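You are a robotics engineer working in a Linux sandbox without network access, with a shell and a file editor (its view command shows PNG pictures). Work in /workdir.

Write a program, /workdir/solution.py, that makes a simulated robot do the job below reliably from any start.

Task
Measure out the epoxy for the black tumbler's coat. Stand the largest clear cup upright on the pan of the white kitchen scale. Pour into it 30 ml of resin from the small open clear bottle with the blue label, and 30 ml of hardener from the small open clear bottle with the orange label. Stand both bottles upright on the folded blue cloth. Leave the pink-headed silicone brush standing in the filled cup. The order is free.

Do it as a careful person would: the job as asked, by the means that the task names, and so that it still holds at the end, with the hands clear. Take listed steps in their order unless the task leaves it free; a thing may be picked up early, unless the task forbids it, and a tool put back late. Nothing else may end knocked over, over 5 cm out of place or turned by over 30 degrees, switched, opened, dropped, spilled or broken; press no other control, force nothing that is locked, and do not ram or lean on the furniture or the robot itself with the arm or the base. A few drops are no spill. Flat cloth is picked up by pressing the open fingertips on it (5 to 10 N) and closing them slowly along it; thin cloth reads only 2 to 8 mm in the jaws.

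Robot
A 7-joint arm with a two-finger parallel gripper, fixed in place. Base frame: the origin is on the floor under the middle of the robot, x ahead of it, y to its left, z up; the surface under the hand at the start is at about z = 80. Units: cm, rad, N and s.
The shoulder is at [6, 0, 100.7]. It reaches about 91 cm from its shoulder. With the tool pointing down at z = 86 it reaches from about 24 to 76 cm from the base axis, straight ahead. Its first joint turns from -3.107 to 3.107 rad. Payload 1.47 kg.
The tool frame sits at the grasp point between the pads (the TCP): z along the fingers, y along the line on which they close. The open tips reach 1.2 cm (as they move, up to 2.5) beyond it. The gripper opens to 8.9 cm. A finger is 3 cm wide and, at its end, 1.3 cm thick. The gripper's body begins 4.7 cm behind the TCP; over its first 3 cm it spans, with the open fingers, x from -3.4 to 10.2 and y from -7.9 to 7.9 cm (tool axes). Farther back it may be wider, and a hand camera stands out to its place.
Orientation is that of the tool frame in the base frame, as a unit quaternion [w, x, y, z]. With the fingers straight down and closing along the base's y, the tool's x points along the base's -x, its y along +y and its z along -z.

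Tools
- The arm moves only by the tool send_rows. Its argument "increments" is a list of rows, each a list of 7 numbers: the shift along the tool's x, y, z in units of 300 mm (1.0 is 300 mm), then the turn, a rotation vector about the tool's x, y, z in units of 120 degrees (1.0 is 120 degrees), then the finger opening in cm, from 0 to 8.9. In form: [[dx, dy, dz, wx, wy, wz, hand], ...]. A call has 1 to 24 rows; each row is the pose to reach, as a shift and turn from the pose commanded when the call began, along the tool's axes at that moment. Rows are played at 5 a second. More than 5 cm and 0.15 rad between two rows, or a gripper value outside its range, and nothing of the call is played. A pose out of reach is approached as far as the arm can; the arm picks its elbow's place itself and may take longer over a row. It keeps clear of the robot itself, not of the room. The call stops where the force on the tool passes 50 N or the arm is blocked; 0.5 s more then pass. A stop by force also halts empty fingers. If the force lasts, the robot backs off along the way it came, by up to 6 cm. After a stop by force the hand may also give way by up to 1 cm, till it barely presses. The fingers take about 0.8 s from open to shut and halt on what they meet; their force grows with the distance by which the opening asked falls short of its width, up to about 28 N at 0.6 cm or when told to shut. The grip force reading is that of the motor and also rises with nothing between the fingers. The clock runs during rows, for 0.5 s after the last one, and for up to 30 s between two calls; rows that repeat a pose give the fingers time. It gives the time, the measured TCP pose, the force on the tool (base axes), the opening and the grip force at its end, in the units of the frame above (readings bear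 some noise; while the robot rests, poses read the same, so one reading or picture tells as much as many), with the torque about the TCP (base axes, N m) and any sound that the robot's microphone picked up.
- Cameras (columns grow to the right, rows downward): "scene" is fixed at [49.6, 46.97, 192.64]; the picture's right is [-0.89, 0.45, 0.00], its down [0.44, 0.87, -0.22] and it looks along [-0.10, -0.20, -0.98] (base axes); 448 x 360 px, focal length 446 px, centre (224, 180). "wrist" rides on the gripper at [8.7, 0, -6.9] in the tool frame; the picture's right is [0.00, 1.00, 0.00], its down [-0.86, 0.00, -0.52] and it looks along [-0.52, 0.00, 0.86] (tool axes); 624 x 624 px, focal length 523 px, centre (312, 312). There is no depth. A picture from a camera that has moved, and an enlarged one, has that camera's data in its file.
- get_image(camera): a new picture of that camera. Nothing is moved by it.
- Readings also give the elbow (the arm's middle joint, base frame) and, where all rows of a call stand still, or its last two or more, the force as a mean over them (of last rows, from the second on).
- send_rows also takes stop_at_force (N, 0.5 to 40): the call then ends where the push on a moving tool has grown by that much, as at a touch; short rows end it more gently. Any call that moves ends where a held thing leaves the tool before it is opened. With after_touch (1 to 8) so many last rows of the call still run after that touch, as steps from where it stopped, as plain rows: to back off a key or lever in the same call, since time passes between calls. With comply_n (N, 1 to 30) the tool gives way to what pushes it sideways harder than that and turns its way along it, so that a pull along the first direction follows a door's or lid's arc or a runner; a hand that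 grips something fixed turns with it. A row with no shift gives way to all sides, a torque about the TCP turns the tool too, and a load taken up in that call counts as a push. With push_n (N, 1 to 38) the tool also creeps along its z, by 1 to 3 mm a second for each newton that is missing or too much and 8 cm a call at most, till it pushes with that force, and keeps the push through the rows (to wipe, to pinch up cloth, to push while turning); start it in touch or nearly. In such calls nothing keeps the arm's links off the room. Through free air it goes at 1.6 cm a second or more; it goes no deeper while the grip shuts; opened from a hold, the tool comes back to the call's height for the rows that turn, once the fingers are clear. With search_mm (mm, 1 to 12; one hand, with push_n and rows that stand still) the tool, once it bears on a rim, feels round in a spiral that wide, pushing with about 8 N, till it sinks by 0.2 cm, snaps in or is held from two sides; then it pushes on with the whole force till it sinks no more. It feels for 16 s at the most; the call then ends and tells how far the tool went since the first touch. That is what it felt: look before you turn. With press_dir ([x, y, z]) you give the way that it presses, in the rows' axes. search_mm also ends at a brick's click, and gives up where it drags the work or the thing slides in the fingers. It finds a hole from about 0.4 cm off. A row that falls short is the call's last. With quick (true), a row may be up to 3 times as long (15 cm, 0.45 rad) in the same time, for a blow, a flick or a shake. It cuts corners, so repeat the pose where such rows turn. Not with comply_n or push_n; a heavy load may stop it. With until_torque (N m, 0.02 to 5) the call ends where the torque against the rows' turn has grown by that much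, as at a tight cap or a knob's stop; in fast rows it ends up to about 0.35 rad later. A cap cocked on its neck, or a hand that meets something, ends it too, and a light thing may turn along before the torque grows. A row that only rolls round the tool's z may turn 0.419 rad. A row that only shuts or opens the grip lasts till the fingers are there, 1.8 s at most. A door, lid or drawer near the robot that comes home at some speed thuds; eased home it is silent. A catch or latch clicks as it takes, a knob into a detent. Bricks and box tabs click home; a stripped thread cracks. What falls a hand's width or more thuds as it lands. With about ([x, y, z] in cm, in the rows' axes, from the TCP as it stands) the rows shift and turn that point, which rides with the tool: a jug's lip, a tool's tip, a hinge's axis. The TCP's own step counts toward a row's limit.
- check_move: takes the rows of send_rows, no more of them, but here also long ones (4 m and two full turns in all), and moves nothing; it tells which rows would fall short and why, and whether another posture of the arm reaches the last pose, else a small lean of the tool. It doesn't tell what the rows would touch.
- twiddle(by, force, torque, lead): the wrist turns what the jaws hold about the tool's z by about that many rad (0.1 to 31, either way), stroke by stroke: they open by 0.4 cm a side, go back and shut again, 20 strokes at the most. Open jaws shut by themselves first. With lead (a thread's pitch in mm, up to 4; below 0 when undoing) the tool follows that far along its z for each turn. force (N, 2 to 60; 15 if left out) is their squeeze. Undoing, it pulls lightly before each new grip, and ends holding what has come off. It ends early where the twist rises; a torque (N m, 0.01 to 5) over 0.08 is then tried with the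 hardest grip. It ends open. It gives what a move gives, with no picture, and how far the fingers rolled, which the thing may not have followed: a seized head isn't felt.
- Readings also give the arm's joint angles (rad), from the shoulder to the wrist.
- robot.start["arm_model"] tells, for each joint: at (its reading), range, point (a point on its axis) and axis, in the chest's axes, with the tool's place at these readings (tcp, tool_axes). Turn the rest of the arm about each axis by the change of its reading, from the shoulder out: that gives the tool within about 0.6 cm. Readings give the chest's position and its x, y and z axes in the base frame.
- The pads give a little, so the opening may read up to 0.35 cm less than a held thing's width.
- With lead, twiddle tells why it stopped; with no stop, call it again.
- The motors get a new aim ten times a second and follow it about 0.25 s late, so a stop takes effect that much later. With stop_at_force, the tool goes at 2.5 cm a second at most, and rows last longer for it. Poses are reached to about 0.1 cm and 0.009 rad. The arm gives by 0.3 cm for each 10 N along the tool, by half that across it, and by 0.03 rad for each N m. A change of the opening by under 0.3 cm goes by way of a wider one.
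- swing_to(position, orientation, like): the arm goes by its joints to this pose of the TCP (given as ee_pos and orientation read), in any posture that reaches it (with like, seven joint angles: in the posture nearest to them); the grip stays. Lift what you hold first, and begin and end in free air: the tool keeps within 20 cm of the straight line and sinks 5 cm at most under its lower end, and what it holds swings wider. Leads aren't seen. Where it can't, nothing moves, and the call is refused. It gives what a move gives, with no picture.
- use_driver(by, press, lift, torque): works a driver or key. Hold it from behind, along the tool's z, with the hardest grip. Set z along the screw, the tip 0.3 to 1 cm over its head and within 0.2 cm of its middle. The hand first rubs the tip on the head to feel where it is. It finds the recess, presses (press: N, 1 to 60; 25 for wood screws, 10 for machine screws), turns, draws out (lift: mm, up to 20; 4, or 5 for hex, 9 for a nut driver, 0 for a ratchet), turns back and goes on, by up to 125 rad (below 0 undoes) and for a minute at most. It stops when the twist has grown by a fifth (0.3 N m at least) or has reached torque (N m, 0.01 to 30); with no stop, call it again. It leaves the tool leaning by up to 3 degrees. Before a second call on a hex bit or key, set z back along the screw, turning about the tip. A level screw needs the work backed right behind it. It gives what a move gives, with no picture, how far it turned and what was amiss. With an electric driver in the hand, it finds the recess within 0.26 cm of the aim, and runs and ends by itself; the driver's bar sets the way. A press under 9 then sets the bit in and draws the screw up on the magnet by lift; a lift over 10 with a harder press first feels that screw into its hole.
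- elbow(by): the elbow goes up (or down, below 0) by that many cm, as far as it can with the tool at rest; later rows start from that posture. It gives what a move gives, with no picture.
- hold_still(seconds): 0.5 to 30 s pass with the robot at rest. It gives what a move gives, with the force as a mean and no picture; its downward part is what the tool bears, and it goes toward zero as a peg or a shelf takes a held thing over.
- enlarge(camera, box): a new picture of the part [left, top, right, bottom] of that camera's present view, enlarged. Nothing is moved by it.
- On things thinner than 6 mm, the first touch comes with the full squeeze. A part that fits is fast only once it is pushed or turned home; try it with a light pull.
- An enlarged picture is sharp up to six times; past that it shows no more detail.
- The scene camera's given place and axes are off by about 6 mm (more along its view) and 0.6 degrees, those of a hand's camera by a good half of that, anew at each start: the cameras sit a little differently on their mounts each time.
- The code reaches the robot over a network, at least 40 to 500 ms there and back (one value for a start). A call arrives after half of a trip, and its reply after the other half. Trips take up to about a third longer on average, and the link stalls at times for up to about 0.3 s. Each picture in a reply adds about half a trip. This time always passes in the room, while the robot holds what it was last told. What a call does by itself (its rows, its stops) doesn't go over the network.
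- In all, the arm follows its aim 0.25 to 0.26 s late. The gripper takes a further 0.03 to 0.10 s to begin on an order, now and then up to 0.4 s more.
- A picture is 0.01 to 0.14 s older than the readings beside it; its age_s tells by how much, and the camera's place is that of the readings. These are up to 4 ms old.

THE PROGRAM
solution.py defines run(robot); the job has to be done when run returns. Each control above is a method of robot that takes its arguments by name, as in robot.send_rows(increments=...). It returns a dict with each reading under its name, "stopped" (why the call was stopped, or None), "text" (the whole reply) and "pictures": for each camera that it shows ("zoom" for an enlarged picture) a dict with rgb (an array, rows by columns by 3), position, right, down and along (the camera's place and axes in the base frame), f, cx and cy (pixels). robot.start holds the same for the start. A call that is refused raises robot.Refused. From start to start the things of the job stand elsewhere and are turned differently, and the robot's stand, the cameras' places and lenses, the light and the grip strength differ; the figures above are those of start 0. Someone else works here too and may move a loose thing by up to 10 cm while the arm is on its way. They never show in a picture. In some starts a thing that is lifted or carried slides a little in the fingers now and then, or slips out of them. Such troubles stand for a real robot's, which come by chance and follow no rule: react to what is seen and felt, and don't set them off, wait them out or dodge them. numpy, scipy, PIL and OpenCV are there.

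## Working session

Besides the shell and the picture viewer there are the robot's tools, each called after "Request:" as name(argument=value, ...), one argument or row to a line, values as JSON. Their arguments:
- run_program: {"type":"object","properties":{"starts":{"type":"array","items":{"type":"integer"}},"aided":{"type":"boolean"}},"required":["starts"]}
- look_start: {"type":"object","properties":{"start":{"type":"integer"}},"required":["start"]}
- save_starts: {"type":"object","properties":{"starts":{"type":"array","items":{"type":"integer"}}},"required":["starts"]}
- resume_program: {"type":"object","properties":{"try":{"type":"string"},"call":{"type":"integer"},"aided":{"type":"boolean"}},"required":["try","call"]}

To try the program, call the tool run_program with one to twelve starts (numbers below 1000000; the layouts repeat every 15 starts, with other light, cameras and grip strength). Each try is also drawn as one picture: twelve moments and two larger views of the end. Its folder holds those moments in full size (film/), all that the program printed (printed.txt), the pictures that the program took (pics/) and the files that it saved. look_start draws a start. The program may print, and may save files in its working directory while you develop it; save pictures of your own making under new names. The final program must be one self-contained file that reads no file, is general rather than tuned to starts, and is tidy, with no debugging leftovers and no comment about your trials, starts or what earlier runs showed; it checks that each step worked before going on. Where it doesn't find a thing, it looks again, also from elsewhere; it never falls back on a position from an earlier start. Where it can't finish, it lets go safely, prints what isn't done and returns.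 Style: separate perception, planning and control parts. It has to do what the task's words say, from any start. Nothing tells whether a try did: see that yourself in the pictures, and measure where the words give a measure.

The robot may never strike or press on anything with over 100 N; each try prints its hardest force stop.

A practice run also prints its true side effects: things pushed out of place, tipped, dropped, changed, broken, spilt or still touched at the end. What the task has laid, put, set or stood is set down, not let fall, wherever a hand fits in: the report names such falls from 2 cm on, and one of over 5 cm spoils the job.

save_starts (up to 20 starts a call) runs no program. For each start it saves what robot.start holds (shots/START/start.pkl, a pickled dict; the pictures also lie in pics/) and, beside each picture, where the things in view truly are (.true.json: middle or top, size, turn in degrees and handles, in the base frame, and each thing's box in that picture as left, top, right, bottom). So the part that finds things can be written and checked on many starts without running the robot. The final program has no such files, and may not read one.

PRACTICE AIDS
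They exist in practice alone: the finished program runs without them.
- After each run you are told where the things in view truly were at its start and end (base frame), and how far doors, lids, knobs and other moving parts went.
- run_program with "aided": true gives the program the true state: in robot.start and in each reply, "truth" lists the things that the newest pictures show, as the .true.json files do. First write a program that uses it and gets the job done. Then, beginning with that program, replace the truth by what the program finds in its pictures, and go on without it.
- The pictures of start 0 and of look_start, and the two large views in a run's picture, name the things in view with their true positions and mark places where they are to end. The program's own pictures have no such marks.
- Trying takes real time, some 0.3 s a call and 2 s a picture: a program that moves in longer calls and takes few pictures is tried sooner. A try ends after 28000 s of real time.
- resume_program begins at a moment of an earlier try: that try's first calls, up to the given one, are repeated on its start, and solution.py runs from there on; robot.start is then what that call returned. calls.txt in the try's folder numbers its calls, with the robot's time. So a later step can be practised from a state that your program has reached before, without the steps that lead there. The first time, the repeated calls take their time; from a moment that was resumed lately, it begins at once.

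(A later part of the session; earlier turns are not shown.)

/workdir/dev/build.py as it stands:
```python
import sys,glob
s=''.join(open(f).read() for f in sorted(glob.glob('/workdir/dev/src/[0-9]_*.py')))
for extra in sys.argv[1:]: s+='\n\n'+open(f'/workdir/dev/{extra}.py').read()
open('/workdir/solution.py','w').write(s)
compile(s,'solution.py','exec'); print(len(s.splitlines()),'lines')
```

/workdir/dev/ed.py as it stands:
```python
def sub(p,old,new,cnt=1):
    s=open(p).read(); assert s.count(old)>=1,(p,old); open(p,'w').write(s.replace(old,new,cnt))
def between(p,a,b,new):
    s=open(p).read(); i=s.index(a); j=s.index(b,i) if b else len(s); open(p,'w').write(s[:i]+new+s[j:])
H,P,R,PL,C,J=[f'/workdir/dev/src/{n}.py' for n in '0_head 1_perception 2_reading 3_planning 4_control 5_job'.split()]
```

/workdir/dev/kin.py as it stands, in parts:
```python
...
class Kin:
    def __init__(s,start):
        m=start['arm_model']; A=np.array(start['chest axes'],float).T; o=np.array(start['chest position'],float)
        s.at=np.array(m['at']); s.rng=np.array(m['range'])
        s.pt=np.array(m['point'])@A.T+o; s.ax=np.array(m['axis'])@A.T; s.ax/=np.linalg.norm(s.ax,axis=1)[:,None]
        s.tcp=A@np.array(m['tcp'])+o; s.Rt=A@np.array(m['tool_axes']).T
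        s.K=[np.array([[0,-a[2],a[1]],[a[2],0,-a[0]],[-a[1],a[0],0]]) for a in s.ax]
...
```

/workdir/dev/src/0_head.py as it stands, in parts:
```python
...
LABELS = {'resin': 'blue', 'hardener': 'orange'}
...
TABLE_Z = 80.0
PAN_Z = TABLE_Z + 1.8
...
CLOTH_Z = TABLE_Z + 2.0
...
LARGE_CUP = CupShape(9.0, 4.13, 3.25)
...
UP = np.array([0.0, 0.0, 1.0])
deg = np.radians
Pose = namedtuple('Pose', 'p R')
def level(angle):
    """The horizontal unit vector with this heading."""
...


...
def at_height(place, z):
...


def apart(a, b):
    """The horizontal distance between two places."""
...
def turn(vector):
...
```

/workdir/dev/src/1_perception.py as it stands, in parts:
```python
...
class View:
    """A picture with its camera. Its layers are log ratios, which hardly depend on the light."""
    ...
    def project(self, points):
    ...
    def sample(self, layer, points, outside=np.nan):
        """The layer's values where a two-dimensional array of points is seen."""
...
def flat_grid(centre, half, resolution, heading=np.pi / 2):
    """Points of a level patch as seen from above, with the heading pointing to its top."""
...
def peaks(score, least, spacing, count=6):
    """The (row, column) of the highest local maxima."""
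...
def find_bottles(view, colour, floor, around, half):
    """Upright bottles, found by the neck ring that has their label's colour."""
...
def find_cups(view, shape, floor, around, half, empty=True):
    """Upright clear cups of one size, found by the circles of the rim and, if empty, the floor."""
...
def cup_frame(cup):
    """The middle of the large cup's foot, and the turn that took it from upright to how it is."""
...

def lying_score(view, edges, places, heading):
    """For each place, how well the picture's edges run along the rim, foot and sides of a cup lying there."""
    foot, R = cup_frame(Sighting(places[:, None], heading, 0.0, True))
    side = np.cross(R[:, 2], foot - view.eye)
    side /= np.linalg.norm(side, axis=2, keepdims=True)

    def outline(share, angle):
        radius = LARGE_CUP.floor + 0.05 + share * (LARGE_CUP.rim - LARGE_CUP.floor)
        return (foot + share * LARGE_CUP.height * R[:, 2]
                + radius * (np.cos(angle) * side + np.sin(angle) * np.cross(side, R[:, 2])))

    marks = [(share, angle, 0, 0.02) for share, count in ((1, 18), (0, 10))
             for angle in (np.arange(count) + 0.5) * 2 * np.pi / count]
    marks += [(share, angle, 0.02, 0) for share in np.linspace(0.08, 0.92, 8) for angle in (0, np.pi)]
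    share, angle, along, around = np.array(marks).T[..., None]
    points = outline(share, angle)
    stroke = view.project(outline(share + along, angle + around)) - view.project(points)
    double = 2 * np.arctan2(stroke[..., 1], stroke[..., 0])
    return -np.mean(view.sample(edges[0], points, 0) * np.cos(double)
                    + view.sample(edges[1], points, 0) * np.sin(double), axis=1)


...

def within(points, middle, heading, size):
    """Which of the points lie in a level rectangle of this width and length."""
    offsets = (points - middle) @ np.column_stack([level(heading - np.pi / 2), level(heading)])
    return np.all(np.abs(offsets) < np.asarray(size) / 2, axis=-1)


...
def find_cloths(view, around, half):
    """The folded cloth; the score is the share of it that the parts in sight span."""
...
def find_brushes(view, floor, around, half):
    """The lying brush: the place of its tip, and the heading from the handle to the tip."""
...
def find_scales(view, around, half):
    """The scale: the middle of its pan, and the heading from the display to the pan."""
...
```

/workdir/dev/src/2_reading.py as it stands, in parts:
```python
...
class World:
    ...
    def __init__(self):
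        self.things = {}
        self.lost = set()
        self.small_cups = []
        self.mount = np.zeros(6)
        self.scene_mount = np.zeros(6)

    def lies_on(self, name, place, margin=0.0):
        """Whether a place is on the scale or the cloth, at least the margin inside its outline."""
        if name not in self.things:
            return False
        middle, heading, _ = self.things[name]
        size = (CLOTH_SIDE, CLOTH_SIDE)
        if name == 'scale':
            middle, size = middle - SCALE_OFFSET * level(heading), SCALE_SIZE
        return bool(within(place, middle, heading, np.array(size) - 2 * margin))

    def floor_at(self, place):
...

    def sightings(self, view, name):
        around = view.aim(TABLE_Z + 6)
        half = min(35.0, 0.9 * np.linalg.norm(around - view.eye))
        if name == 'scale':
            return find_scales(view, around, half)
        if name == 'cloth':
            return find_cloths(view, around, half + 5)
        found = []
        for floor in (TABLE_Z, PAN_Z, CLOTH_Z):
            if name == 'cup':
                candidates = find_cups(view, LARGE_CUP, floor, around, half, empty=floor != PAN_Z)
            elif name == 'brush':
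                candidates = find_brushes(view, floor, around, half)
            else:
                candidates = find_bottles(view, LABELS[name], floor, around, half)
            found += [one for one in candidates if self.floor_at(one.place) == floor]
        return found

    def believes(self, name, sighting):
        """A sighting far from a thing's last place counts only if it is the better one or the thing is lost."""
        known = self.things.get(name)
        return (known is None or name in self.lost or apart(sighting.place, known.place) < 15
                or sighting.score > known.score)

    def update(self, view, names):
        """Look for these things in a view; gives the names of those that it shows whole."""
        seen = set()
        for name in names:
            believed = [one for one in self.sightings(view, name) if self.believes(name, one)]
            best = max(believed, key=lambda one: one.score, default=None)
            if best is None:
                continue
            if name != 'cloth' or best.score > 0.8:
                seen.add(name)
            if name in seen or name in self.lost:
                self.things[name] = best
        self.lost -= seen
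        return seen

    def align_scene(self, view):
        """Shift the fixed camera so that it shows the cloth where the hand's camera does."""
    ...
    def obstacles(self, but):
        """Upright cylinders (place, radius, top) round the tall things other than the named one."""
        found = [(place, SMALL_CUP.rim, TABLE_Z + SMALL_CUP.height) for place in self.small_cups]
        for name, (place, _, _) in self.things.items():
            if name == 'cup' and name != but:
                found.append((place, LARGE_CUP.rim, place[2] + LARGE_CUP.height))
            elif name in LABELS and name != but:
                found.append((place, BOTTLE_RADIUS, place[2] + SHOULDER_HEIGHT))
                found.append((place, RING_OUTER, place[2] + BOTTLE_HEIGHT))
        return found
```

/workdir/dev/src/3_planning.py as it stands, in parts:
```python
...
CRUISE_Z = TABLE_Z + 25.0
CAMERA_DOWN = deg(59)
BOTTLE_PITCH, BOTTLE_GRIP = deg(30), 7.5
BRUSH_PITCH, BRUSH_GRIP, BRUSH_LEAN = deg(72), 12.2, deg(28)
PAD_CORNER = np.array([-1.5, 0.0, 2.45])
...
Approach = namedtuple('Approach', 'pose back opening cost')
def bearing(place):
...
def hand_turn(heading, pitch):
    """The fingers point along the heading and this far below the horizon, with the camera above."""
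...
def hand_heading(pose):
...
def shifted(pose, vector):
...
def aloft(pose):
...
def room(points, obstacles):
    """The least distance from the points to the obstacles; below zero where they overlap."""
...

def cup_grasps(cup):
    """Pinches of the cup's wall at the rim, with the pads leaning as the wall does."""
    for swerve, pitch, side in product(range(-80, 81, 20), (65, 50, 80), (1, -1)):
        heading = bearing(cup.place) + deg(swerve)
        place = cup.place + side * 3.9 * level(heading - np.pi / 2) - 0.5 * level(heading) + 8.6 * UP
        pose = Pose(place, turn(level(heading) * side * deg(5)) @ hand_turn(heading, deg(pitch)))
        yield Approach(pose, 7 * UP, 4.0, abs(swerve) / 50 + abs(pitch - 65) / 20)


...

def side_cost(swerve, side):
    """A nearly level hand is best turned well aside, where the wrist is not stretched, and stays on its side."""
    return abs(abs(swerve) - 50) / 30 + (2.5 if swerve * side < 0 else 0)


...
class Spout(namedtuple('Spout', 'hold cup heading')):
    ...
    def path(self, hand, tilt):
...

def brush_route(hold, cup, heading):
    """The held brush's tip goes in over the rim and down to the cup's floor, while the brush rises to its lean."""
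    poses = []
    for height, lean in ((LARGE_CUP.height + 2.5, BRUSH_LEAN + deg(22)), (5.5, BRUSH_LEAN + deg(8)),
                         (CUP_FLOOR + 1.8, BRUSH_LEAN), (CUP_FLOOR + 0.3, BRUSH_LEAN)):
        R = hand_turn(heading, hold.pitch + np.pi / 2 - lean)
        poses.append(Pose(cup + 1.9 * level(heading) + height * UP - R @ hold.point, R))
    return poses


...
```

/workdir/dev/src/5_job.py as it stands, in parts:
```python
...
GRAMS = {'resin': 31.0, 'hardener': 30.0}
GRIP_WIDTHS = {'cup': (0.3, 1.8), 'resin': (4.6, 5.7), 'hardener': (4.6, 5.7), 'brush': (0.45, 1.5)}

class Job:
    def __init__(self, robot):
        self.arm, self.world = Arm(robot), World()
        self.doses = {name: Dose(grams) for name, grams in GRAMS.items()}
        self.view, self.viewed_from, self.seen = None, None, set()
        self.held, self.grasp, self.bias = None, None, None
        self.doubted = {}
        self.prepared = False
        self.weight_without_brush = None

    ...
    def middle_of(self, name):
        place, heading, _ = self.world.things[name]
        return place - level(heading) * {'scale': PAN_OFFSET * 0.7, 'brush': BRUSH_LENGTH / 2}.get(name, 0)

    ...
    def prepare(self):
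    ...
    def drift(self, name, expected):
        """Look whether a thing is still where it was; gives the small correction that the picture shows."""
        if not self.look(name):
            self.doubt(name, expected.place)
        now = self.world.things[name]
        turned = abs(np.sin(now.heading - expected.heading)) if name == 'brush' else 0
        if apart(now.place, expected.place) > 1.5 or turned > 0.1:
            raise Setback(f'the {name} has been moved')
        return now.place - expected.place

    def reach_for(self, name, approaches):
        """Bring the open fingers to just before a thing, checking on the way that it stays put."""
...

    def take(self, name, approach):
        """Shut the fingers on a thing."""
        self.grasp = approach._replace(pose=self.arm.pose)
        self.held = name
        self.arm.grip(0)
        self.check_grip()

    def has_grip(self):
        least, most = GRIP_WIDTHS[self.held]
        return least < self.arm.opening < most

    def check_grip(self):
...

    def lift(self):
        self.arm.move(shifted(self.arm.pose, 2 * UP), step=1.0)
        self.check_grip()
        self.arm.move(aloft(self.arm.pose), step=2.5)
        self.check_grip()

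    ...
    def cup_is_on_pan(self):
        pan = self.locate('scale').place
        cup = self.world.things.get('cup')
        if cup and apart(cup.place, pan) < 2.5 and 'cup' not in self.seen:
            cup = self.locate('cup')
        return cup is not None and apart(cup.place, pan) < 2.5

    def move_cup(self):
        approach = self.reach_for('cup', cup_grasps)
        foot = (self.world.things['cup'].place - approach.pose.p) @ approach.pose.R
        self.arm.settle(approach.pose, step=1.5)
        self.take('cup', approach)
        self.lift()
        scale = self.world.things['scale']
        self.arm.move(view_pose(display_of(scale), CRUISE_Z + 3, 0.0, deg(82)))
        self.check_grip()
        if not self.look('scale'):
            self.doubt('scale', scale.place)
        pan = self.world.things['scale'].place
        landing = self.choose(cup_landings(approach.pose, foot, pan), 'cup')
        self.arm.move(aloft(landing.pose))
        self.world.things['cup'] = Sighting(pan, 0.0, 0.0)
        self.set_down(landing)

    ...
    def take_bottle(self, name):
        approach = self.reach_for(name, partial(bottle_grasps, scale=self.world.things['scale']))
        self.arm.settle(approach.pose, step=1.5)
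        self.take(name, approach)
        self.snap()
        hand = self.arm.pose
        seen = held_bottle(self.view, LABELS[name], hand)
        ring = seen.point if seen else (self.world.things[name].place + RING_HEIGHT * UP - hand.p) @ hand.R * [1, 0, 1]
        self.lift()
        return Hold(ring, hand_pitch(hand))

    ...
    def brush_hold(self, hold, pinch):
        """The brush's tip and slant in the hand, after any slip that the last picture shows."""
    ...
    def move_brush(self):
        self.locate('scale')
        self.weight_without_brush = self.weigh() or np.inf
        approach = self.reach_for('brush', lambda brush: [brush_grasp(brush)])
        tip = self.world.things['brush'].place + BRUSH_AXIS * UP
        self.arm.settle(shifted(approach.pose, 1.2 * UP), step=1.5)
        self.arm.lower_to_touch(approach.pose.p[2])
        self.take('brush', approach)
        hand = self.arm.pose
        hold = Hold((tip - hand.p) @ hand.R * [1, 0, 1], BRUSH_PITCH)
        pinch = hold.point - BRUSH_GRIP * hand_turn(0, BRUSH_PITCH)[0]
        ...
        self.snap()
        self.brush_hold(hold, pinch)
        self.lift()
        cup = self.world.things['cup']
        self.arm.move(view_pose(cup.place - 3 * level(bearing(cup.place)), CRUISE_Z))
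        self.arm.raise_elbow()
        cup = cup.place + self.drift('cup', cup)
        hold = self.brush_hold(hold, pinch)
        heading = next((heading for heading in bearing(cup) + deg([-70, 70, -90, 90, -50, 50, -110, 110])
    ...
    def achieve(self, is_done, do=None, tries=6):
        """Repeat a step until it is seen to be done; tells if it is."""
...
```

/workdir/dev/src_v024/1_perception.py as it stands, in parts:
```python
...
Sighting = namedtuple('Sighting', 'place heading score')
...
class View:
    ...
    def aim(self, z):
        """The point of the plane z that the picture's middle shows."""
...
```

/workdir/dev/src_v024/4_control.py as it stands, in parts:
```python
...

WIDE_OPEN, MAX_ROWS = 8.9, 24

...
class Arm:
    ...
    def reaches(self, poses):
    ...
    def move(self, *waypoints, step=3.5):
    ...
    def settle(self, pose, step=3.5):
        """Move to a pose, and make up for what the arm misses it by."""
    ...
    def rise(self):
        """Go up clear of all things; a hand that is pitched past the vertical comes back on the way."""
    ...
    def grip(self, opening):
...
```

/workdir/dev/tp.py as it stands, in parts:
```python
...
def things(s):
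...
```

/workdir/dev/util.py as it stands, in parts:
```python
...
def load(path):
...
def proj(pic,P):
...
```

```bash
cd /workdir; python3 - <<'E'
import sys; sys.path.insert(0,'dev')
from ed import *
between(P,"def lying_score(","def within(points,",'''def edge_directions(view, blur):
    """Two layers that hold the direction of the picture's edges as a doubled angle, whatever their strength."""
    gx, gy = (cv2.Sobel(cv2.GaussianBlur(view.grey, (0, 0), 1.2), -1, *order) / 8 for order in ((1, 0), (0, 1)))
    weight = view.lit / (gx * gx + gy * gy + 0.006 ** 2)
    return [cv2.GaussianBlur(layer * weight, (0, 0), blur) for layer in (gy * gy - gx * gx, -2 * gx * gy)]


def lying_score(view, edges, places, heading):
    """For each place, how well the edges run along the rim, foot and both sides of a cup lying there."""
    foot, R = cup_frame(Sighting(places[:, None], heading, 0.0, True))
    side = np.cross(R[:, 2], foot - view.eye)
    side /= np.linalg.norm(side, axis=2, keepdims=True)
    top = np.cross(side, R[:, 2])

    def wall(share, angle):
        radius = LARGE_CUP.floor + 0.05 + share * (LARGE_CUP.rim - LARGE_CUP.floor)
        return foot + share * LARGE_CUP.height * R[:, 2] + radius * (np.cos(angle) * side + np.sin(angle) * top)

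    def match(points):
        stroke = np.diff(view.project(points), axis=1)
        double = 2 * np.arctan2(stroke[..., 1], stroke[..., 0])
        first, second = (view.sample(layer, (points[:, 1:] + points[:, :-1]) / 2, 0) for layer in edges)
        return np.mean(first * np.cos(double) + second * np.sin(double), axis=1)

    around, along = np.linspace(0, 2 * np.pi, 19)[:, None], np.linspace(0, 1, 7)[:, None]
    parts = [match(wall(*part)) for part in ((1, around), (along, 0), (along, np.pi), (0, around))]
    return (np.mean(parts, 0) + np.min(parts[:3], 0)) / 2


def find_lying_cups(view, floor, around, half):
    """The large cup on its side: the place under its middle, and the heading of its mouth."""
    dots_per_cm = view.focal / np.linalg.norm(around - view.eye)
    grid, headings = flat_grid(at_height(around, floor), min(half, 18), 1.5), deg(np.arange(0, 360, 12))
    edges = edge_directions(view, 0.3 * dots_per_cm)
    scores = np.array([lying_score(view, edges, grid.reshape(-1, 3), each) for each in headings], np.float32)
    scores = scores.reshape(-1, *grid.shape[:2])
    found = []
    for peak in peaks(scores.max(0), 0.08, 2, 4):
        cup = Sighting(grid[peak], headings[scores.argmax(0)[peak]], 0.0, True)
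        for step, pace in ((0.25, 3), (0.06, 1)):
            edges = edge_directions(view, max(0.6 * step * dots_per_cm, 1))
            places = flat_grid(cup.place, 4 * step, 1 / step).reshape(-1, 3)
            for heading in cup.heading + deg(pace * np.arange(-3, 4)):
                fits = lying_score(view, edges, places, heading)
                if fits.max() > cup.score:
                    cup = Sighting(places[fits.argmax()], heading, fits.max(), True)
        found.append(cup)
    return [cup for cup in found if cup.score > 0.0]


''')
E
cat > /tmp/t5.py <<'E'
import sys,glob,json,re,time; sys.path.insert(0,'/workdir/dev')
from util import *
exec(''.join(open(f).read() for f in sorted(glob.glob('/workdir/dev/src/[0-9]_*.py'))))
d='/workdir/dev/data/024/024_start65'
m=[float(x) for x in re.findall(r'-?\d+\.\d*',[l for l in open(d+'/log.txt') if l.startswith('MOUNT')][0])]
m=np.array(m[:3]+list(deg(m[3:])))
for f in sorted(glob.glob(d+'/pics/*wrist.png'))[8:42]+sorted(glob.glob('/workdir/dev/data/lying/02[56]/*wrist.png')):
    p=load(f); v=View(p,m); a=v.aim(86); t=time.time()
    R=sorted(find_lying_cups(v,80,a,min(35.0,0.9*np.linalg.norm(a-v.eye))),key=lambda r:-r.score)
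    print(f[-13:-10],proj(p,[74.1,-15.3,83.8]).round(),[f'{r.place[:2].round(2)} {np.degrees(r.heading):.0f} {r.score:.2f}' for r in R[:2]],f'{time.time()-t:.1f}s')
E
python3 /tmp/t5.py
```

```text
028 [1128.  214.] ['[40.89 19.16] 336 0.30', '[51.23 29.18] 207 0.22'] 3.2s
032 [610. 216.] ['[56.04  0.15] 225 0.45', '[62.04 -7.53] 236 0.26'] 3.1s
036 [739. 918.] ['[49.08 28.24] 307 0.17', '[56.17 15.34] 181 0.16'] 3.0s
040 [1248. 1012.] ['[28.66 67.01] 230 0.29', '[31.55 57.88] 52 0.23'] 3.1s
044 [1167.  299.] ['[42.4  22.34] 322 0.25', '[55.11 36.78] 218 0.24'] 3.3s
047 [471. 260.] ['[65.92 -8.68] 130 0.38', '[72.94 -5.23] 258 0.25'] 3.4s
051 [441. 315.] ['[74.07 -5.13] 69 0.20', '[89.21  5.72] 109 0.18'] 3.3s
053 [481. 340.] [] 2.7s
056 [502. 349.] ['[71.4  -5.22] 319 0.17'] 2.0s
070 [1155.  304.] ['[55.14 36.76] 218 0.26', '[42.47 21.78] 211 0.23'] 3.1s
073 [475. 260.] ['[ 74.01 -15.36] 247 0.78', '[ 72.78 -17.89] 250 0.26'] 3.0s
075 [428. 274.] ['[ 74.11 -15.43] 247 0.74', '[89.13  6.34] 111 0.28'] 3.2s
079 [435. 364.] ['[ 74.08 -15.4 ] 247 0.79', '[66.37 -7.46] 229 0.26'] 3.4s
083 [419. 171.] ['[ 74.14 -15.44] 247 0.71', '[ 72.25 -13.32] 57 0.31'] 3.2s
085 [1234. 1213.] ['[21.76 72.21] 223 0.39', '[28.4  66.74] 228 0.24'] 3.2s
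088 [1119.  738.] ['[50.02 64.87] 315 0.34', '[21.78 60.63] 322 0.27'] 3.3s
091 [858. 390.] ['[67.08 35.37] 122 0.31', '[55.57 36.08] 217 0.26'] 3.7s
093 [502. 208.] ['[ 74.1  -15.36] 247 0.80', '[ 71.18 -13.54] 232 0.32'] 3.1s
096 [114. 213.] ['[ 74.02 -15.48] 246 0.71', '[ 70.91 -14.19] 240 0.37'] 3.1s
098 [1146. 1676.] ['[-13.28  68.05] 313 0.25', '[ 0.1  43.07] 311 0.24'] 4.1s
101 [1091. 1092.] ['[ 3.88 41.8 ] 161 0.28', '[ 0.69 42.97] 268 0.23'] 3.6s
103 [1125.  754.] ['[33.67 59.71] 65 0.32', '[29.85 38.42] 328 0.25'] 3.5s
106 [981. 389.] ['[31.6  37.25] 323 0.24', '[57.11 33.13] 130 0.23'] 3.6s
108 [692. 125.] ['[63.54 -6.79] 224 0.32', '[56.09  0.68] 223 0.28'] 3.1s
111 [308.  29.] ['[56.35 -0.67] 225 0.38', '[64.07 -8.37] 224 0.31'] 3.0s
113 [348. 367.] ['[ 74.07 -15.35] 247 0.71', '[65.63 -8.64] 226 0.38'] 3.0s
115 [698. 459.] ['[78.4  24.66] 314 0.42', '[93.79  8.23] 145 0.27'] 2.9s
118 [1032.  726.] ['[70.06 39.98] 328 0.27', '[61.08 44.01] 262 0.26'] 3.0s
120 [1337. 1191.] ['[35.56 61.1 ] 210 0.33', '[33.82 61.13] 306 0.31'] 3.0s
123 [1516. 1862.] ['[21.65 72.58] 211 0.43', '[14.01 78.22] 317 0.30'] 3.0s
125 [477. 264.] ['[ 74.02 -15.35] 247 0.77', '[ 72.53 -13.54] 58 0.27'] 3.0s
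127 [430. 277.] ['[ 74.13 -15.39] 247 0.74', '[89.14  6.37] 111 0.25'] 3.0s
131 [437. 364.] ['[ 74.05 -15.41] 247 0.78', '[ 72.67 -13.53] 55 0.26'] 2.8s
134 [420. 171.] ['[ 74.14 -15.45] 247 0.70', '[66.63 -7.09] 231 0.25'] 2.7s
059 [443. 314.] ['[ 71.37 -13.09] 252 0.75', '[89.13  5.71] 108 0.18'] 2.7s
061 [443. 314.] ['[ 71.43 -13.09] 252 0.68', '[89.13  5.71] 108 0.20'] 2.5s
066 [438. 309.] ['[ 71.39 -13.12] 252 0.67', '[89.32  5.81] 109 0.20'] 2.9s
055 [541. 384.] [] 1.1s
057 [542. 384.] [] 1.1s
062 [444. 316.] ['[ 69.84 -12.3 ] 241 0.47', '[89.23  5.71] 109 0.20'] 2.7s
```

```bash
cd /workdir; python3 - <<'E'
import pickle
s=pickle.load(open('/workdir/shots/0/start.pkl','rb')); m=s['arm_model']
print([j['range'] for j in (m['joints'] if isinstance(m,dict) and 'joints' in m else m)])
import sys; sys.path.insert(0,'dev')
from ed import *
sub(P,"if cup.score > 0.0]","if cup.score > 0.55]")
sub(R,"        self.small_cups = []\n","        self.cup_may_lie = False\n        self.small_cups = []\n")
sub(R,"middle, heading, _ = self.things[name]","middle, heading = self.things[name][:2]")
between(R,"    def sightings(","    def believes(",'''    def on_any_floor(self, find):
        """What a finder, given the height to look at, shows on the table, the scale or the cloth."""
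        return [one for floor in (TABLE_Z, PAN_Z, CLOTH_Z) for one in find(floor) if self.floor_at(one.place) == floor]

    def sightings(self, view, name):
        around = view.aim(TABLE_Z + 6)
        half = min(35.0, 0.9 * np.linalg.norm(around - view.eye))
        if name == 'scale':
            return find_scales(view, around, half)
        if name == 'cloth':
            return find_cloths(view, around, half + 5)
        if name == 'brush':
            return self.on_any_floor(lambda floor: find_brushes(view, floor, around, half))
        if name in LABELS:
            return self.on_any_floor(lambda floor: find_bottles(view, LABELS[name], floor, around, half))
        cups = self.on_any_floor(lambda floor: find_cups(view, LARGE_CUP, floor, around, half, empty=floor != PAN_Z))
        if cups or not self.cup_may_lie:
            return cups
        return self.on_any_floor(lambda floor: find_lying_cups(view, floor, around, half))

''')
sub(R,"""                self.things[name] = best
        self.lost -= seen
""","""                self.things[name] = best
            if name == 'cup':
                self.cup_may_lie = best.lying
        self.lost -= seen
""")
sub(R,"for name, (place, _, _) in self.things.items():","for name, (place, *_) in self.things.items():")
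between(PL,"def cup_grasps(","def side_cost(",'''def rim_pinches(cup):
    """Pinches of the standing cup's wall at the rim, with the pads leaning as the wall does."""
    for swerve, pitch, side in product(range(-80, 81, 20), (65, 50, 80), (1, -1)):
        heading = bearing(cup.place) + deg(swerve)
        place = cup.place + side * 3.9 * level(heading - np.pi / 2) - 0.5 * level(heading) + 8.6 * UP
        pose = Pose(place, turn(level(heading) * side * deg(5)) @ hand_turn(heading, deg(pitch)))
        yield Approach(pose, 7 * UP, 4.0, abs(swerve) / 50 + abs(pitch - 65) / 20)


def body_grasps(cup):
    """Grasps round the lying cup's body that leave the hand a little above level once the cup stands again."""
    foot, R = cup_frame(cup)
    for roll, (pitch, height) in product((0, 10, -10, 20, -20), ((25, 6.2), (18, 5.8))):
        heading = cup.heading + deg(roll)
        pose = Pose(foot + R @ (height * UP - 0.6 * level(heading)), R @ hand_turn(heading, deg(pitch)))
        yield Approach(pose, -7 * pose.R[:, 2], WIDE_OPEN, abs(roll) / 20 + (25 - pitch) / 5)


def cup_grasps(cup):
    return body_grasps(cup) if cup.lying else rim_pinches(cup)


def cup_landings(cup, grasp, pan):
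    """Ways to stand the cup, taken with this grasp from where it was, upright on the pan."""
    foot, R = cup_frame(cup)
    standing = Pose((grasp.pose.p - foot) @ R, R.T @ grasp.pose.R)
    for swerve in range(-80, 81, 10):
        yaw = turn(UP * (bearing(pan) + deg(swerve) - hand_heading(standing)))
        yield Approach(Pose(pan + yaw @ standing.p, yaw @ standing.R), yaw @ R.T @ grasp.back, grasp.opening,
                       abs(abs(swerve) - (30 if cup.lying else 0)) / 50)


''')
sub(PL,"CAMERA_DOWN = deg(59)\n","CAMERA_DOWN = deg(59)\nWIDE_OPEN = 8.9\n")
sub(C,"WIDE_OPEN, MAX_ROWS = 8.9, 24","MAX_ROWS = 24")
sub(J,"GRIP_WIDTHS = {'cup': (0.3, 1.8), 'resin': (4.6, 5.7), 'hardener': (4.6, 5.7), 'brush': (0.45, 1.5)}",
"# What the opening reads with a good hold on a rim, a cup's body, a bottle and a handle.\nON_RIM, ON_CUP, ON_BOTTLE, ON_HANDLE = (0.3, 1.8), (7.1, 8.2), (4.6, 5.7), (0.45, 1.5)")
sub(J,"self.held, self.grasp, self.bias = None, None, None","self.held, self.grasp, self.widths, self.bias = None, None, None, None")
sub(J,"place, heading, _ = self.world.things[name]","place, heading = self.world.things[name][:2]")
sub(J,"""        turned = abs(np.sin(now.heading - expected.heading)) if name == 'brush' else 0
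        if apart(now.place, expected.place) > 1.5 or turned > 0.1:""","""        if apart(now.place, expected.place) > 1.5 or abs(np.sin(now.heading - expected.heading)) > 0.1:""")
sub(J,"""    def take(self, name, approach):
        \"\"\"Shut the fingers on a thing.\"\"\"
        self.grasp = approach._replace(pose=self.arm.pose)
        self.held = name
""","""    def take(self, name, approach, widths):
        \"\"\"Shut the fingers on a thing.\"\"\"
        self.held, self.grasp, self.widths = name, approach._replace(pose=self.arm.pose), widths
""")
sub(J,"""        least, most = GRIP_WIDTHS[self.held]
        return least < self.arm.opening < most""","""        return self.widths[0] < self.arm.opening < self.widths[1]""")
sub(J,"""    def lift(self):
        self.arm.move(shifted(self.arm.pose, 2 * UP), step=1.0)
        self.check_grip()
        self.arm.move(aloft(self.arm.pose), step=2.5)
""","""    def lift(self, aside=np.zeros(3)):
        self.arm.move(shifted(self.arm.pose, 2 * UP), step=1.0)
        self.check_grip()
        way = shifted(self.arm.pose, aside + 7 * UP)
        self.arm.move(way, aloft(way), step=2.5)
""")
sub(J,"        return cup is not None and apart(cup.place, pan) < 2.5","        return cup is not None and not cup.lying and apart(cup.place, pan) < 2.5")
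sub(J,"""        foot = (self.world.things['cup'].place - approach.pose.p) @ approach.pose.R
        self.arm.settle(approach.pose, step=1.5)
        self.take('cup', approach)
""","""        cup = self.world.things['cup']
        self.arm.settle(approach.pose, step=1.5)
        self.world.cup_may_lie = True
        self.take('cup', approach, ON_CUP if cup.lying else ON_RIM)
""")
sub(J,"cup_landings(approach.pose, foot, pan)","cup_landings(cup, approach, pan)")
sub(J,"self.take(name, approach)","self.take(name, approach, ON_BOTTLE)")
sub(J,"self.take('brush', approach)","self.take('brush', approach, ON_HANDLE)")
sub(J,"""        self.brush_hold(hold, pinch)
        self.lift()
""","""        self.brush_hold(hold, pinch)
        self.lift(brush_departure(self.world.things['brush'], self.world.obstacles(but='brush')))
""")
sub(PL,"def brush_route(",'''def brush_departure(brush, obstacles):
    """The handle may stick out over the table's edge, so the brush leaves head first where there is room."""
    ahead = 7 * level(brush.heading)
    return ahead * (room(brush.place + np.outer((0.5, 1), ahead), obstacles) > 2)


def brush_route(''')
E
cat > dev/exp3.py <<'E'
def cupstate(r):
    t=r.get('truth') or []
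    t=t.get('things',t) if isinstance(t,dict) else t
    return [(x['centre'],x.get('yaw'),x.get('tilt')) for x in t if x['name']=='large mixing cup']
def _run(robot):
    import os
    job=Job(robot); arm=job.arm; rng=np.random.default_rng(int.from_bytes(os.urandom(4),'big'))
    job.prepare()
    ap=job.reach_for('cup',cup_grasps); cup=job.world.things['cup']; arm.settle(ap.pose,step=1.5); job.take('cup',ap,ON_RIM)
    # lay it down: tilt about the foot's edge, in a random direction that leaves room
    ob=job.world.obstacles('cup'); sc=job.world.things['scale']
    for _ in range(200):
        th=rng.uniform(-np.pi,np.pi); pts=cup.place+np.outer([4,8,12],level(th))+UP*4
        if room(pts,ob)>5.5 and not any(job.world.lies_on('scale',p,-4.5) for p in pts) and (pts[-1]-sc.place)@level(sc.heading)>-14: break
    edge=cup.place+3.3*level(th); P=arm.pose; way=[]
    for a in (15,30,45,55):
        Rr=turn(level(th+np.pi/2)*deg(a)); way.append(Pose(edge+Rr@(P.p-edge)+0.3*UP,Rr@P.R))
    print('lay to',round(np.degrees(th-bearing(cup.place))+180)%360-180,'reach ok',arm.reaches(way))
    try: arm.move(*way,step=1.5)
    except Setback as e: print('lay',e)
    arm.grip(3.5); job.held=None; arm.move(shifted(arm.pose,3*(Rr@UP)+1*UP),step=1); arm.rise(); job.grasp=None
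    job.world.cup_may_lie=True
    print('laid',cupstate(arm.reply))
    print('result',job.achieve(job.cup_is_on_pan,job.move_cup,tries=3),cupstate(arm.reply))
E
python3 dev/build.py log exp3
```

```text
1520 linesTraceback (most recent call last):
  File "<stdin>", line 3, in <module>
TypeError: string indices must be integers, not 'str'
```

```bash
cd /workdir; ls; ls dev dev/src; wc -l dev/src/*; cat dev/ed.py; cat dev/build.py; cat dev/exp3.py
```

```text
dev
pics
runs
shots
solution.py
start0
view
dev:
build.py
collect.py
data
e1.py
e2.py
e3.py
e4.py
e5.py
e6.py
e7.py
ed.py
exp1.py
exp2.py
exp3.py
inks.pkl
kin.py
lg.sh
lib0.py
log.py
nopour.py
pourpics.py
sheet.py
simdose.py
src
src_v024
sum.sh
t1.py
t2.py
t3.py
t4.py
t5.py
to.py
tp.py
tr.py
tr2.py
tr3.py
tr4.py
tr5.py
ts.py
util.py

dev/src:
0_head.py
1_perception.py
2_reading.py
3_planning.py
4_control.py
5_job.py
   67 dev/src/0_head.py
  345 dev/src/1_perception.py
  208 dev/src/2_reading.py
  263 dev/src/3_planning.py
  109 dev/src/4_control.py
  437 dev/src/5_job.py
 1429 total
def sub(p,old,new,cnt=1):
    s=open(p).read(); assert s.count(old)>=1,(p,old); open(p,'w').write(s.replace(old,new,cnt))
def between(p,a,b,new):
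    s=open(p).read(); i=s.index(a); j=s.index(b,i) if b else len(s); open(p,'w').write(s[:i]+new+s[j:])
H,P,R,PL,C,J=[f'/workdir/dev/src/{n}.py' for n in '0_head 1_perception 2_reading 3_planning 4_control 5_job'.split()]
import sys,glob
s=''.join(open(f).read() for f in sorted(glob.glob('/workdir/dev/src/[0-9]_*.py')))
for extra in sys.argv[1:]: s+='\n\n'+open(f'/workdir/dev/{extra}.py').read()
open('/workdir/solution.py','w').write(s)
compile(s,'solution.py','exec'); print(len(s.splitlines()),'lines')
def cupstate(r):
    t=r.get('truth') or []
    t=t.get('things',t) if isinstance(t,dict) else t
    return [(x['centre'],x.get('yaw'),x.get('tilt')) for x in t if x['name']=='large mixing cup']
def _run(robot):
    import os
    job=Job(robot); arm=job.arm; rng=np.random.default_rng(int.from_bytes(os.urandom(4),'big'))
    job.prepare()
    ap=job.reach_for('cup',cup_grasps); cup=job.world.things['cup']; arm.settle(ap.pose,step=1.5); job.take('cup',ap,ON_RIM)
    # lay it down: tilt about the foot's edge, in a random direction that leaves room
    ob=job.world.obstacles('cup'); sc=job.world.things['scale']
    for _ in range(200):
        th=rng.uniform(-np.pi,np.pi); pts=cup.place+np.outer([4,8,12],level(th))+UP*4
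        if room(pts,ob)>5.5 and not any(job.world.lies_on('scale',p,-4.5) for p in pts) and (pts[-1]-sc.place)@level(sc.heading)>-14: break
    edge=cup.place+3.3*level(th); P=arm.pose; way=[]
    for a in (15,30,45,55):
        Rr=turn(level(th+np.pi/2)*deg(a)); way.append(Pose(edge+Rr@(P.p-edge)+0.3*UP,Rr@P.R))
    print('lay to',round(np.degrees(th-bearing(cup.place))+180)%360-180,'reach ok',arm.reaches(way))
    try: arm.move(*way,step=1.5)
    except Setback as e: print('lay',e)
    arm.grip(3.5); job.held=None; arm.move(shifted(arm.pose,3*(Rr@UP)+1*UP),step=1); arm.rise(); job.grasp=None
    job.world.cup_may_lie=True
    print('laid',cupstate(arm.reply))
    print('result',job.achieve(job.cup_is_on_pan,job.move_cup,tries=3),cupstate(arm.reply))
```

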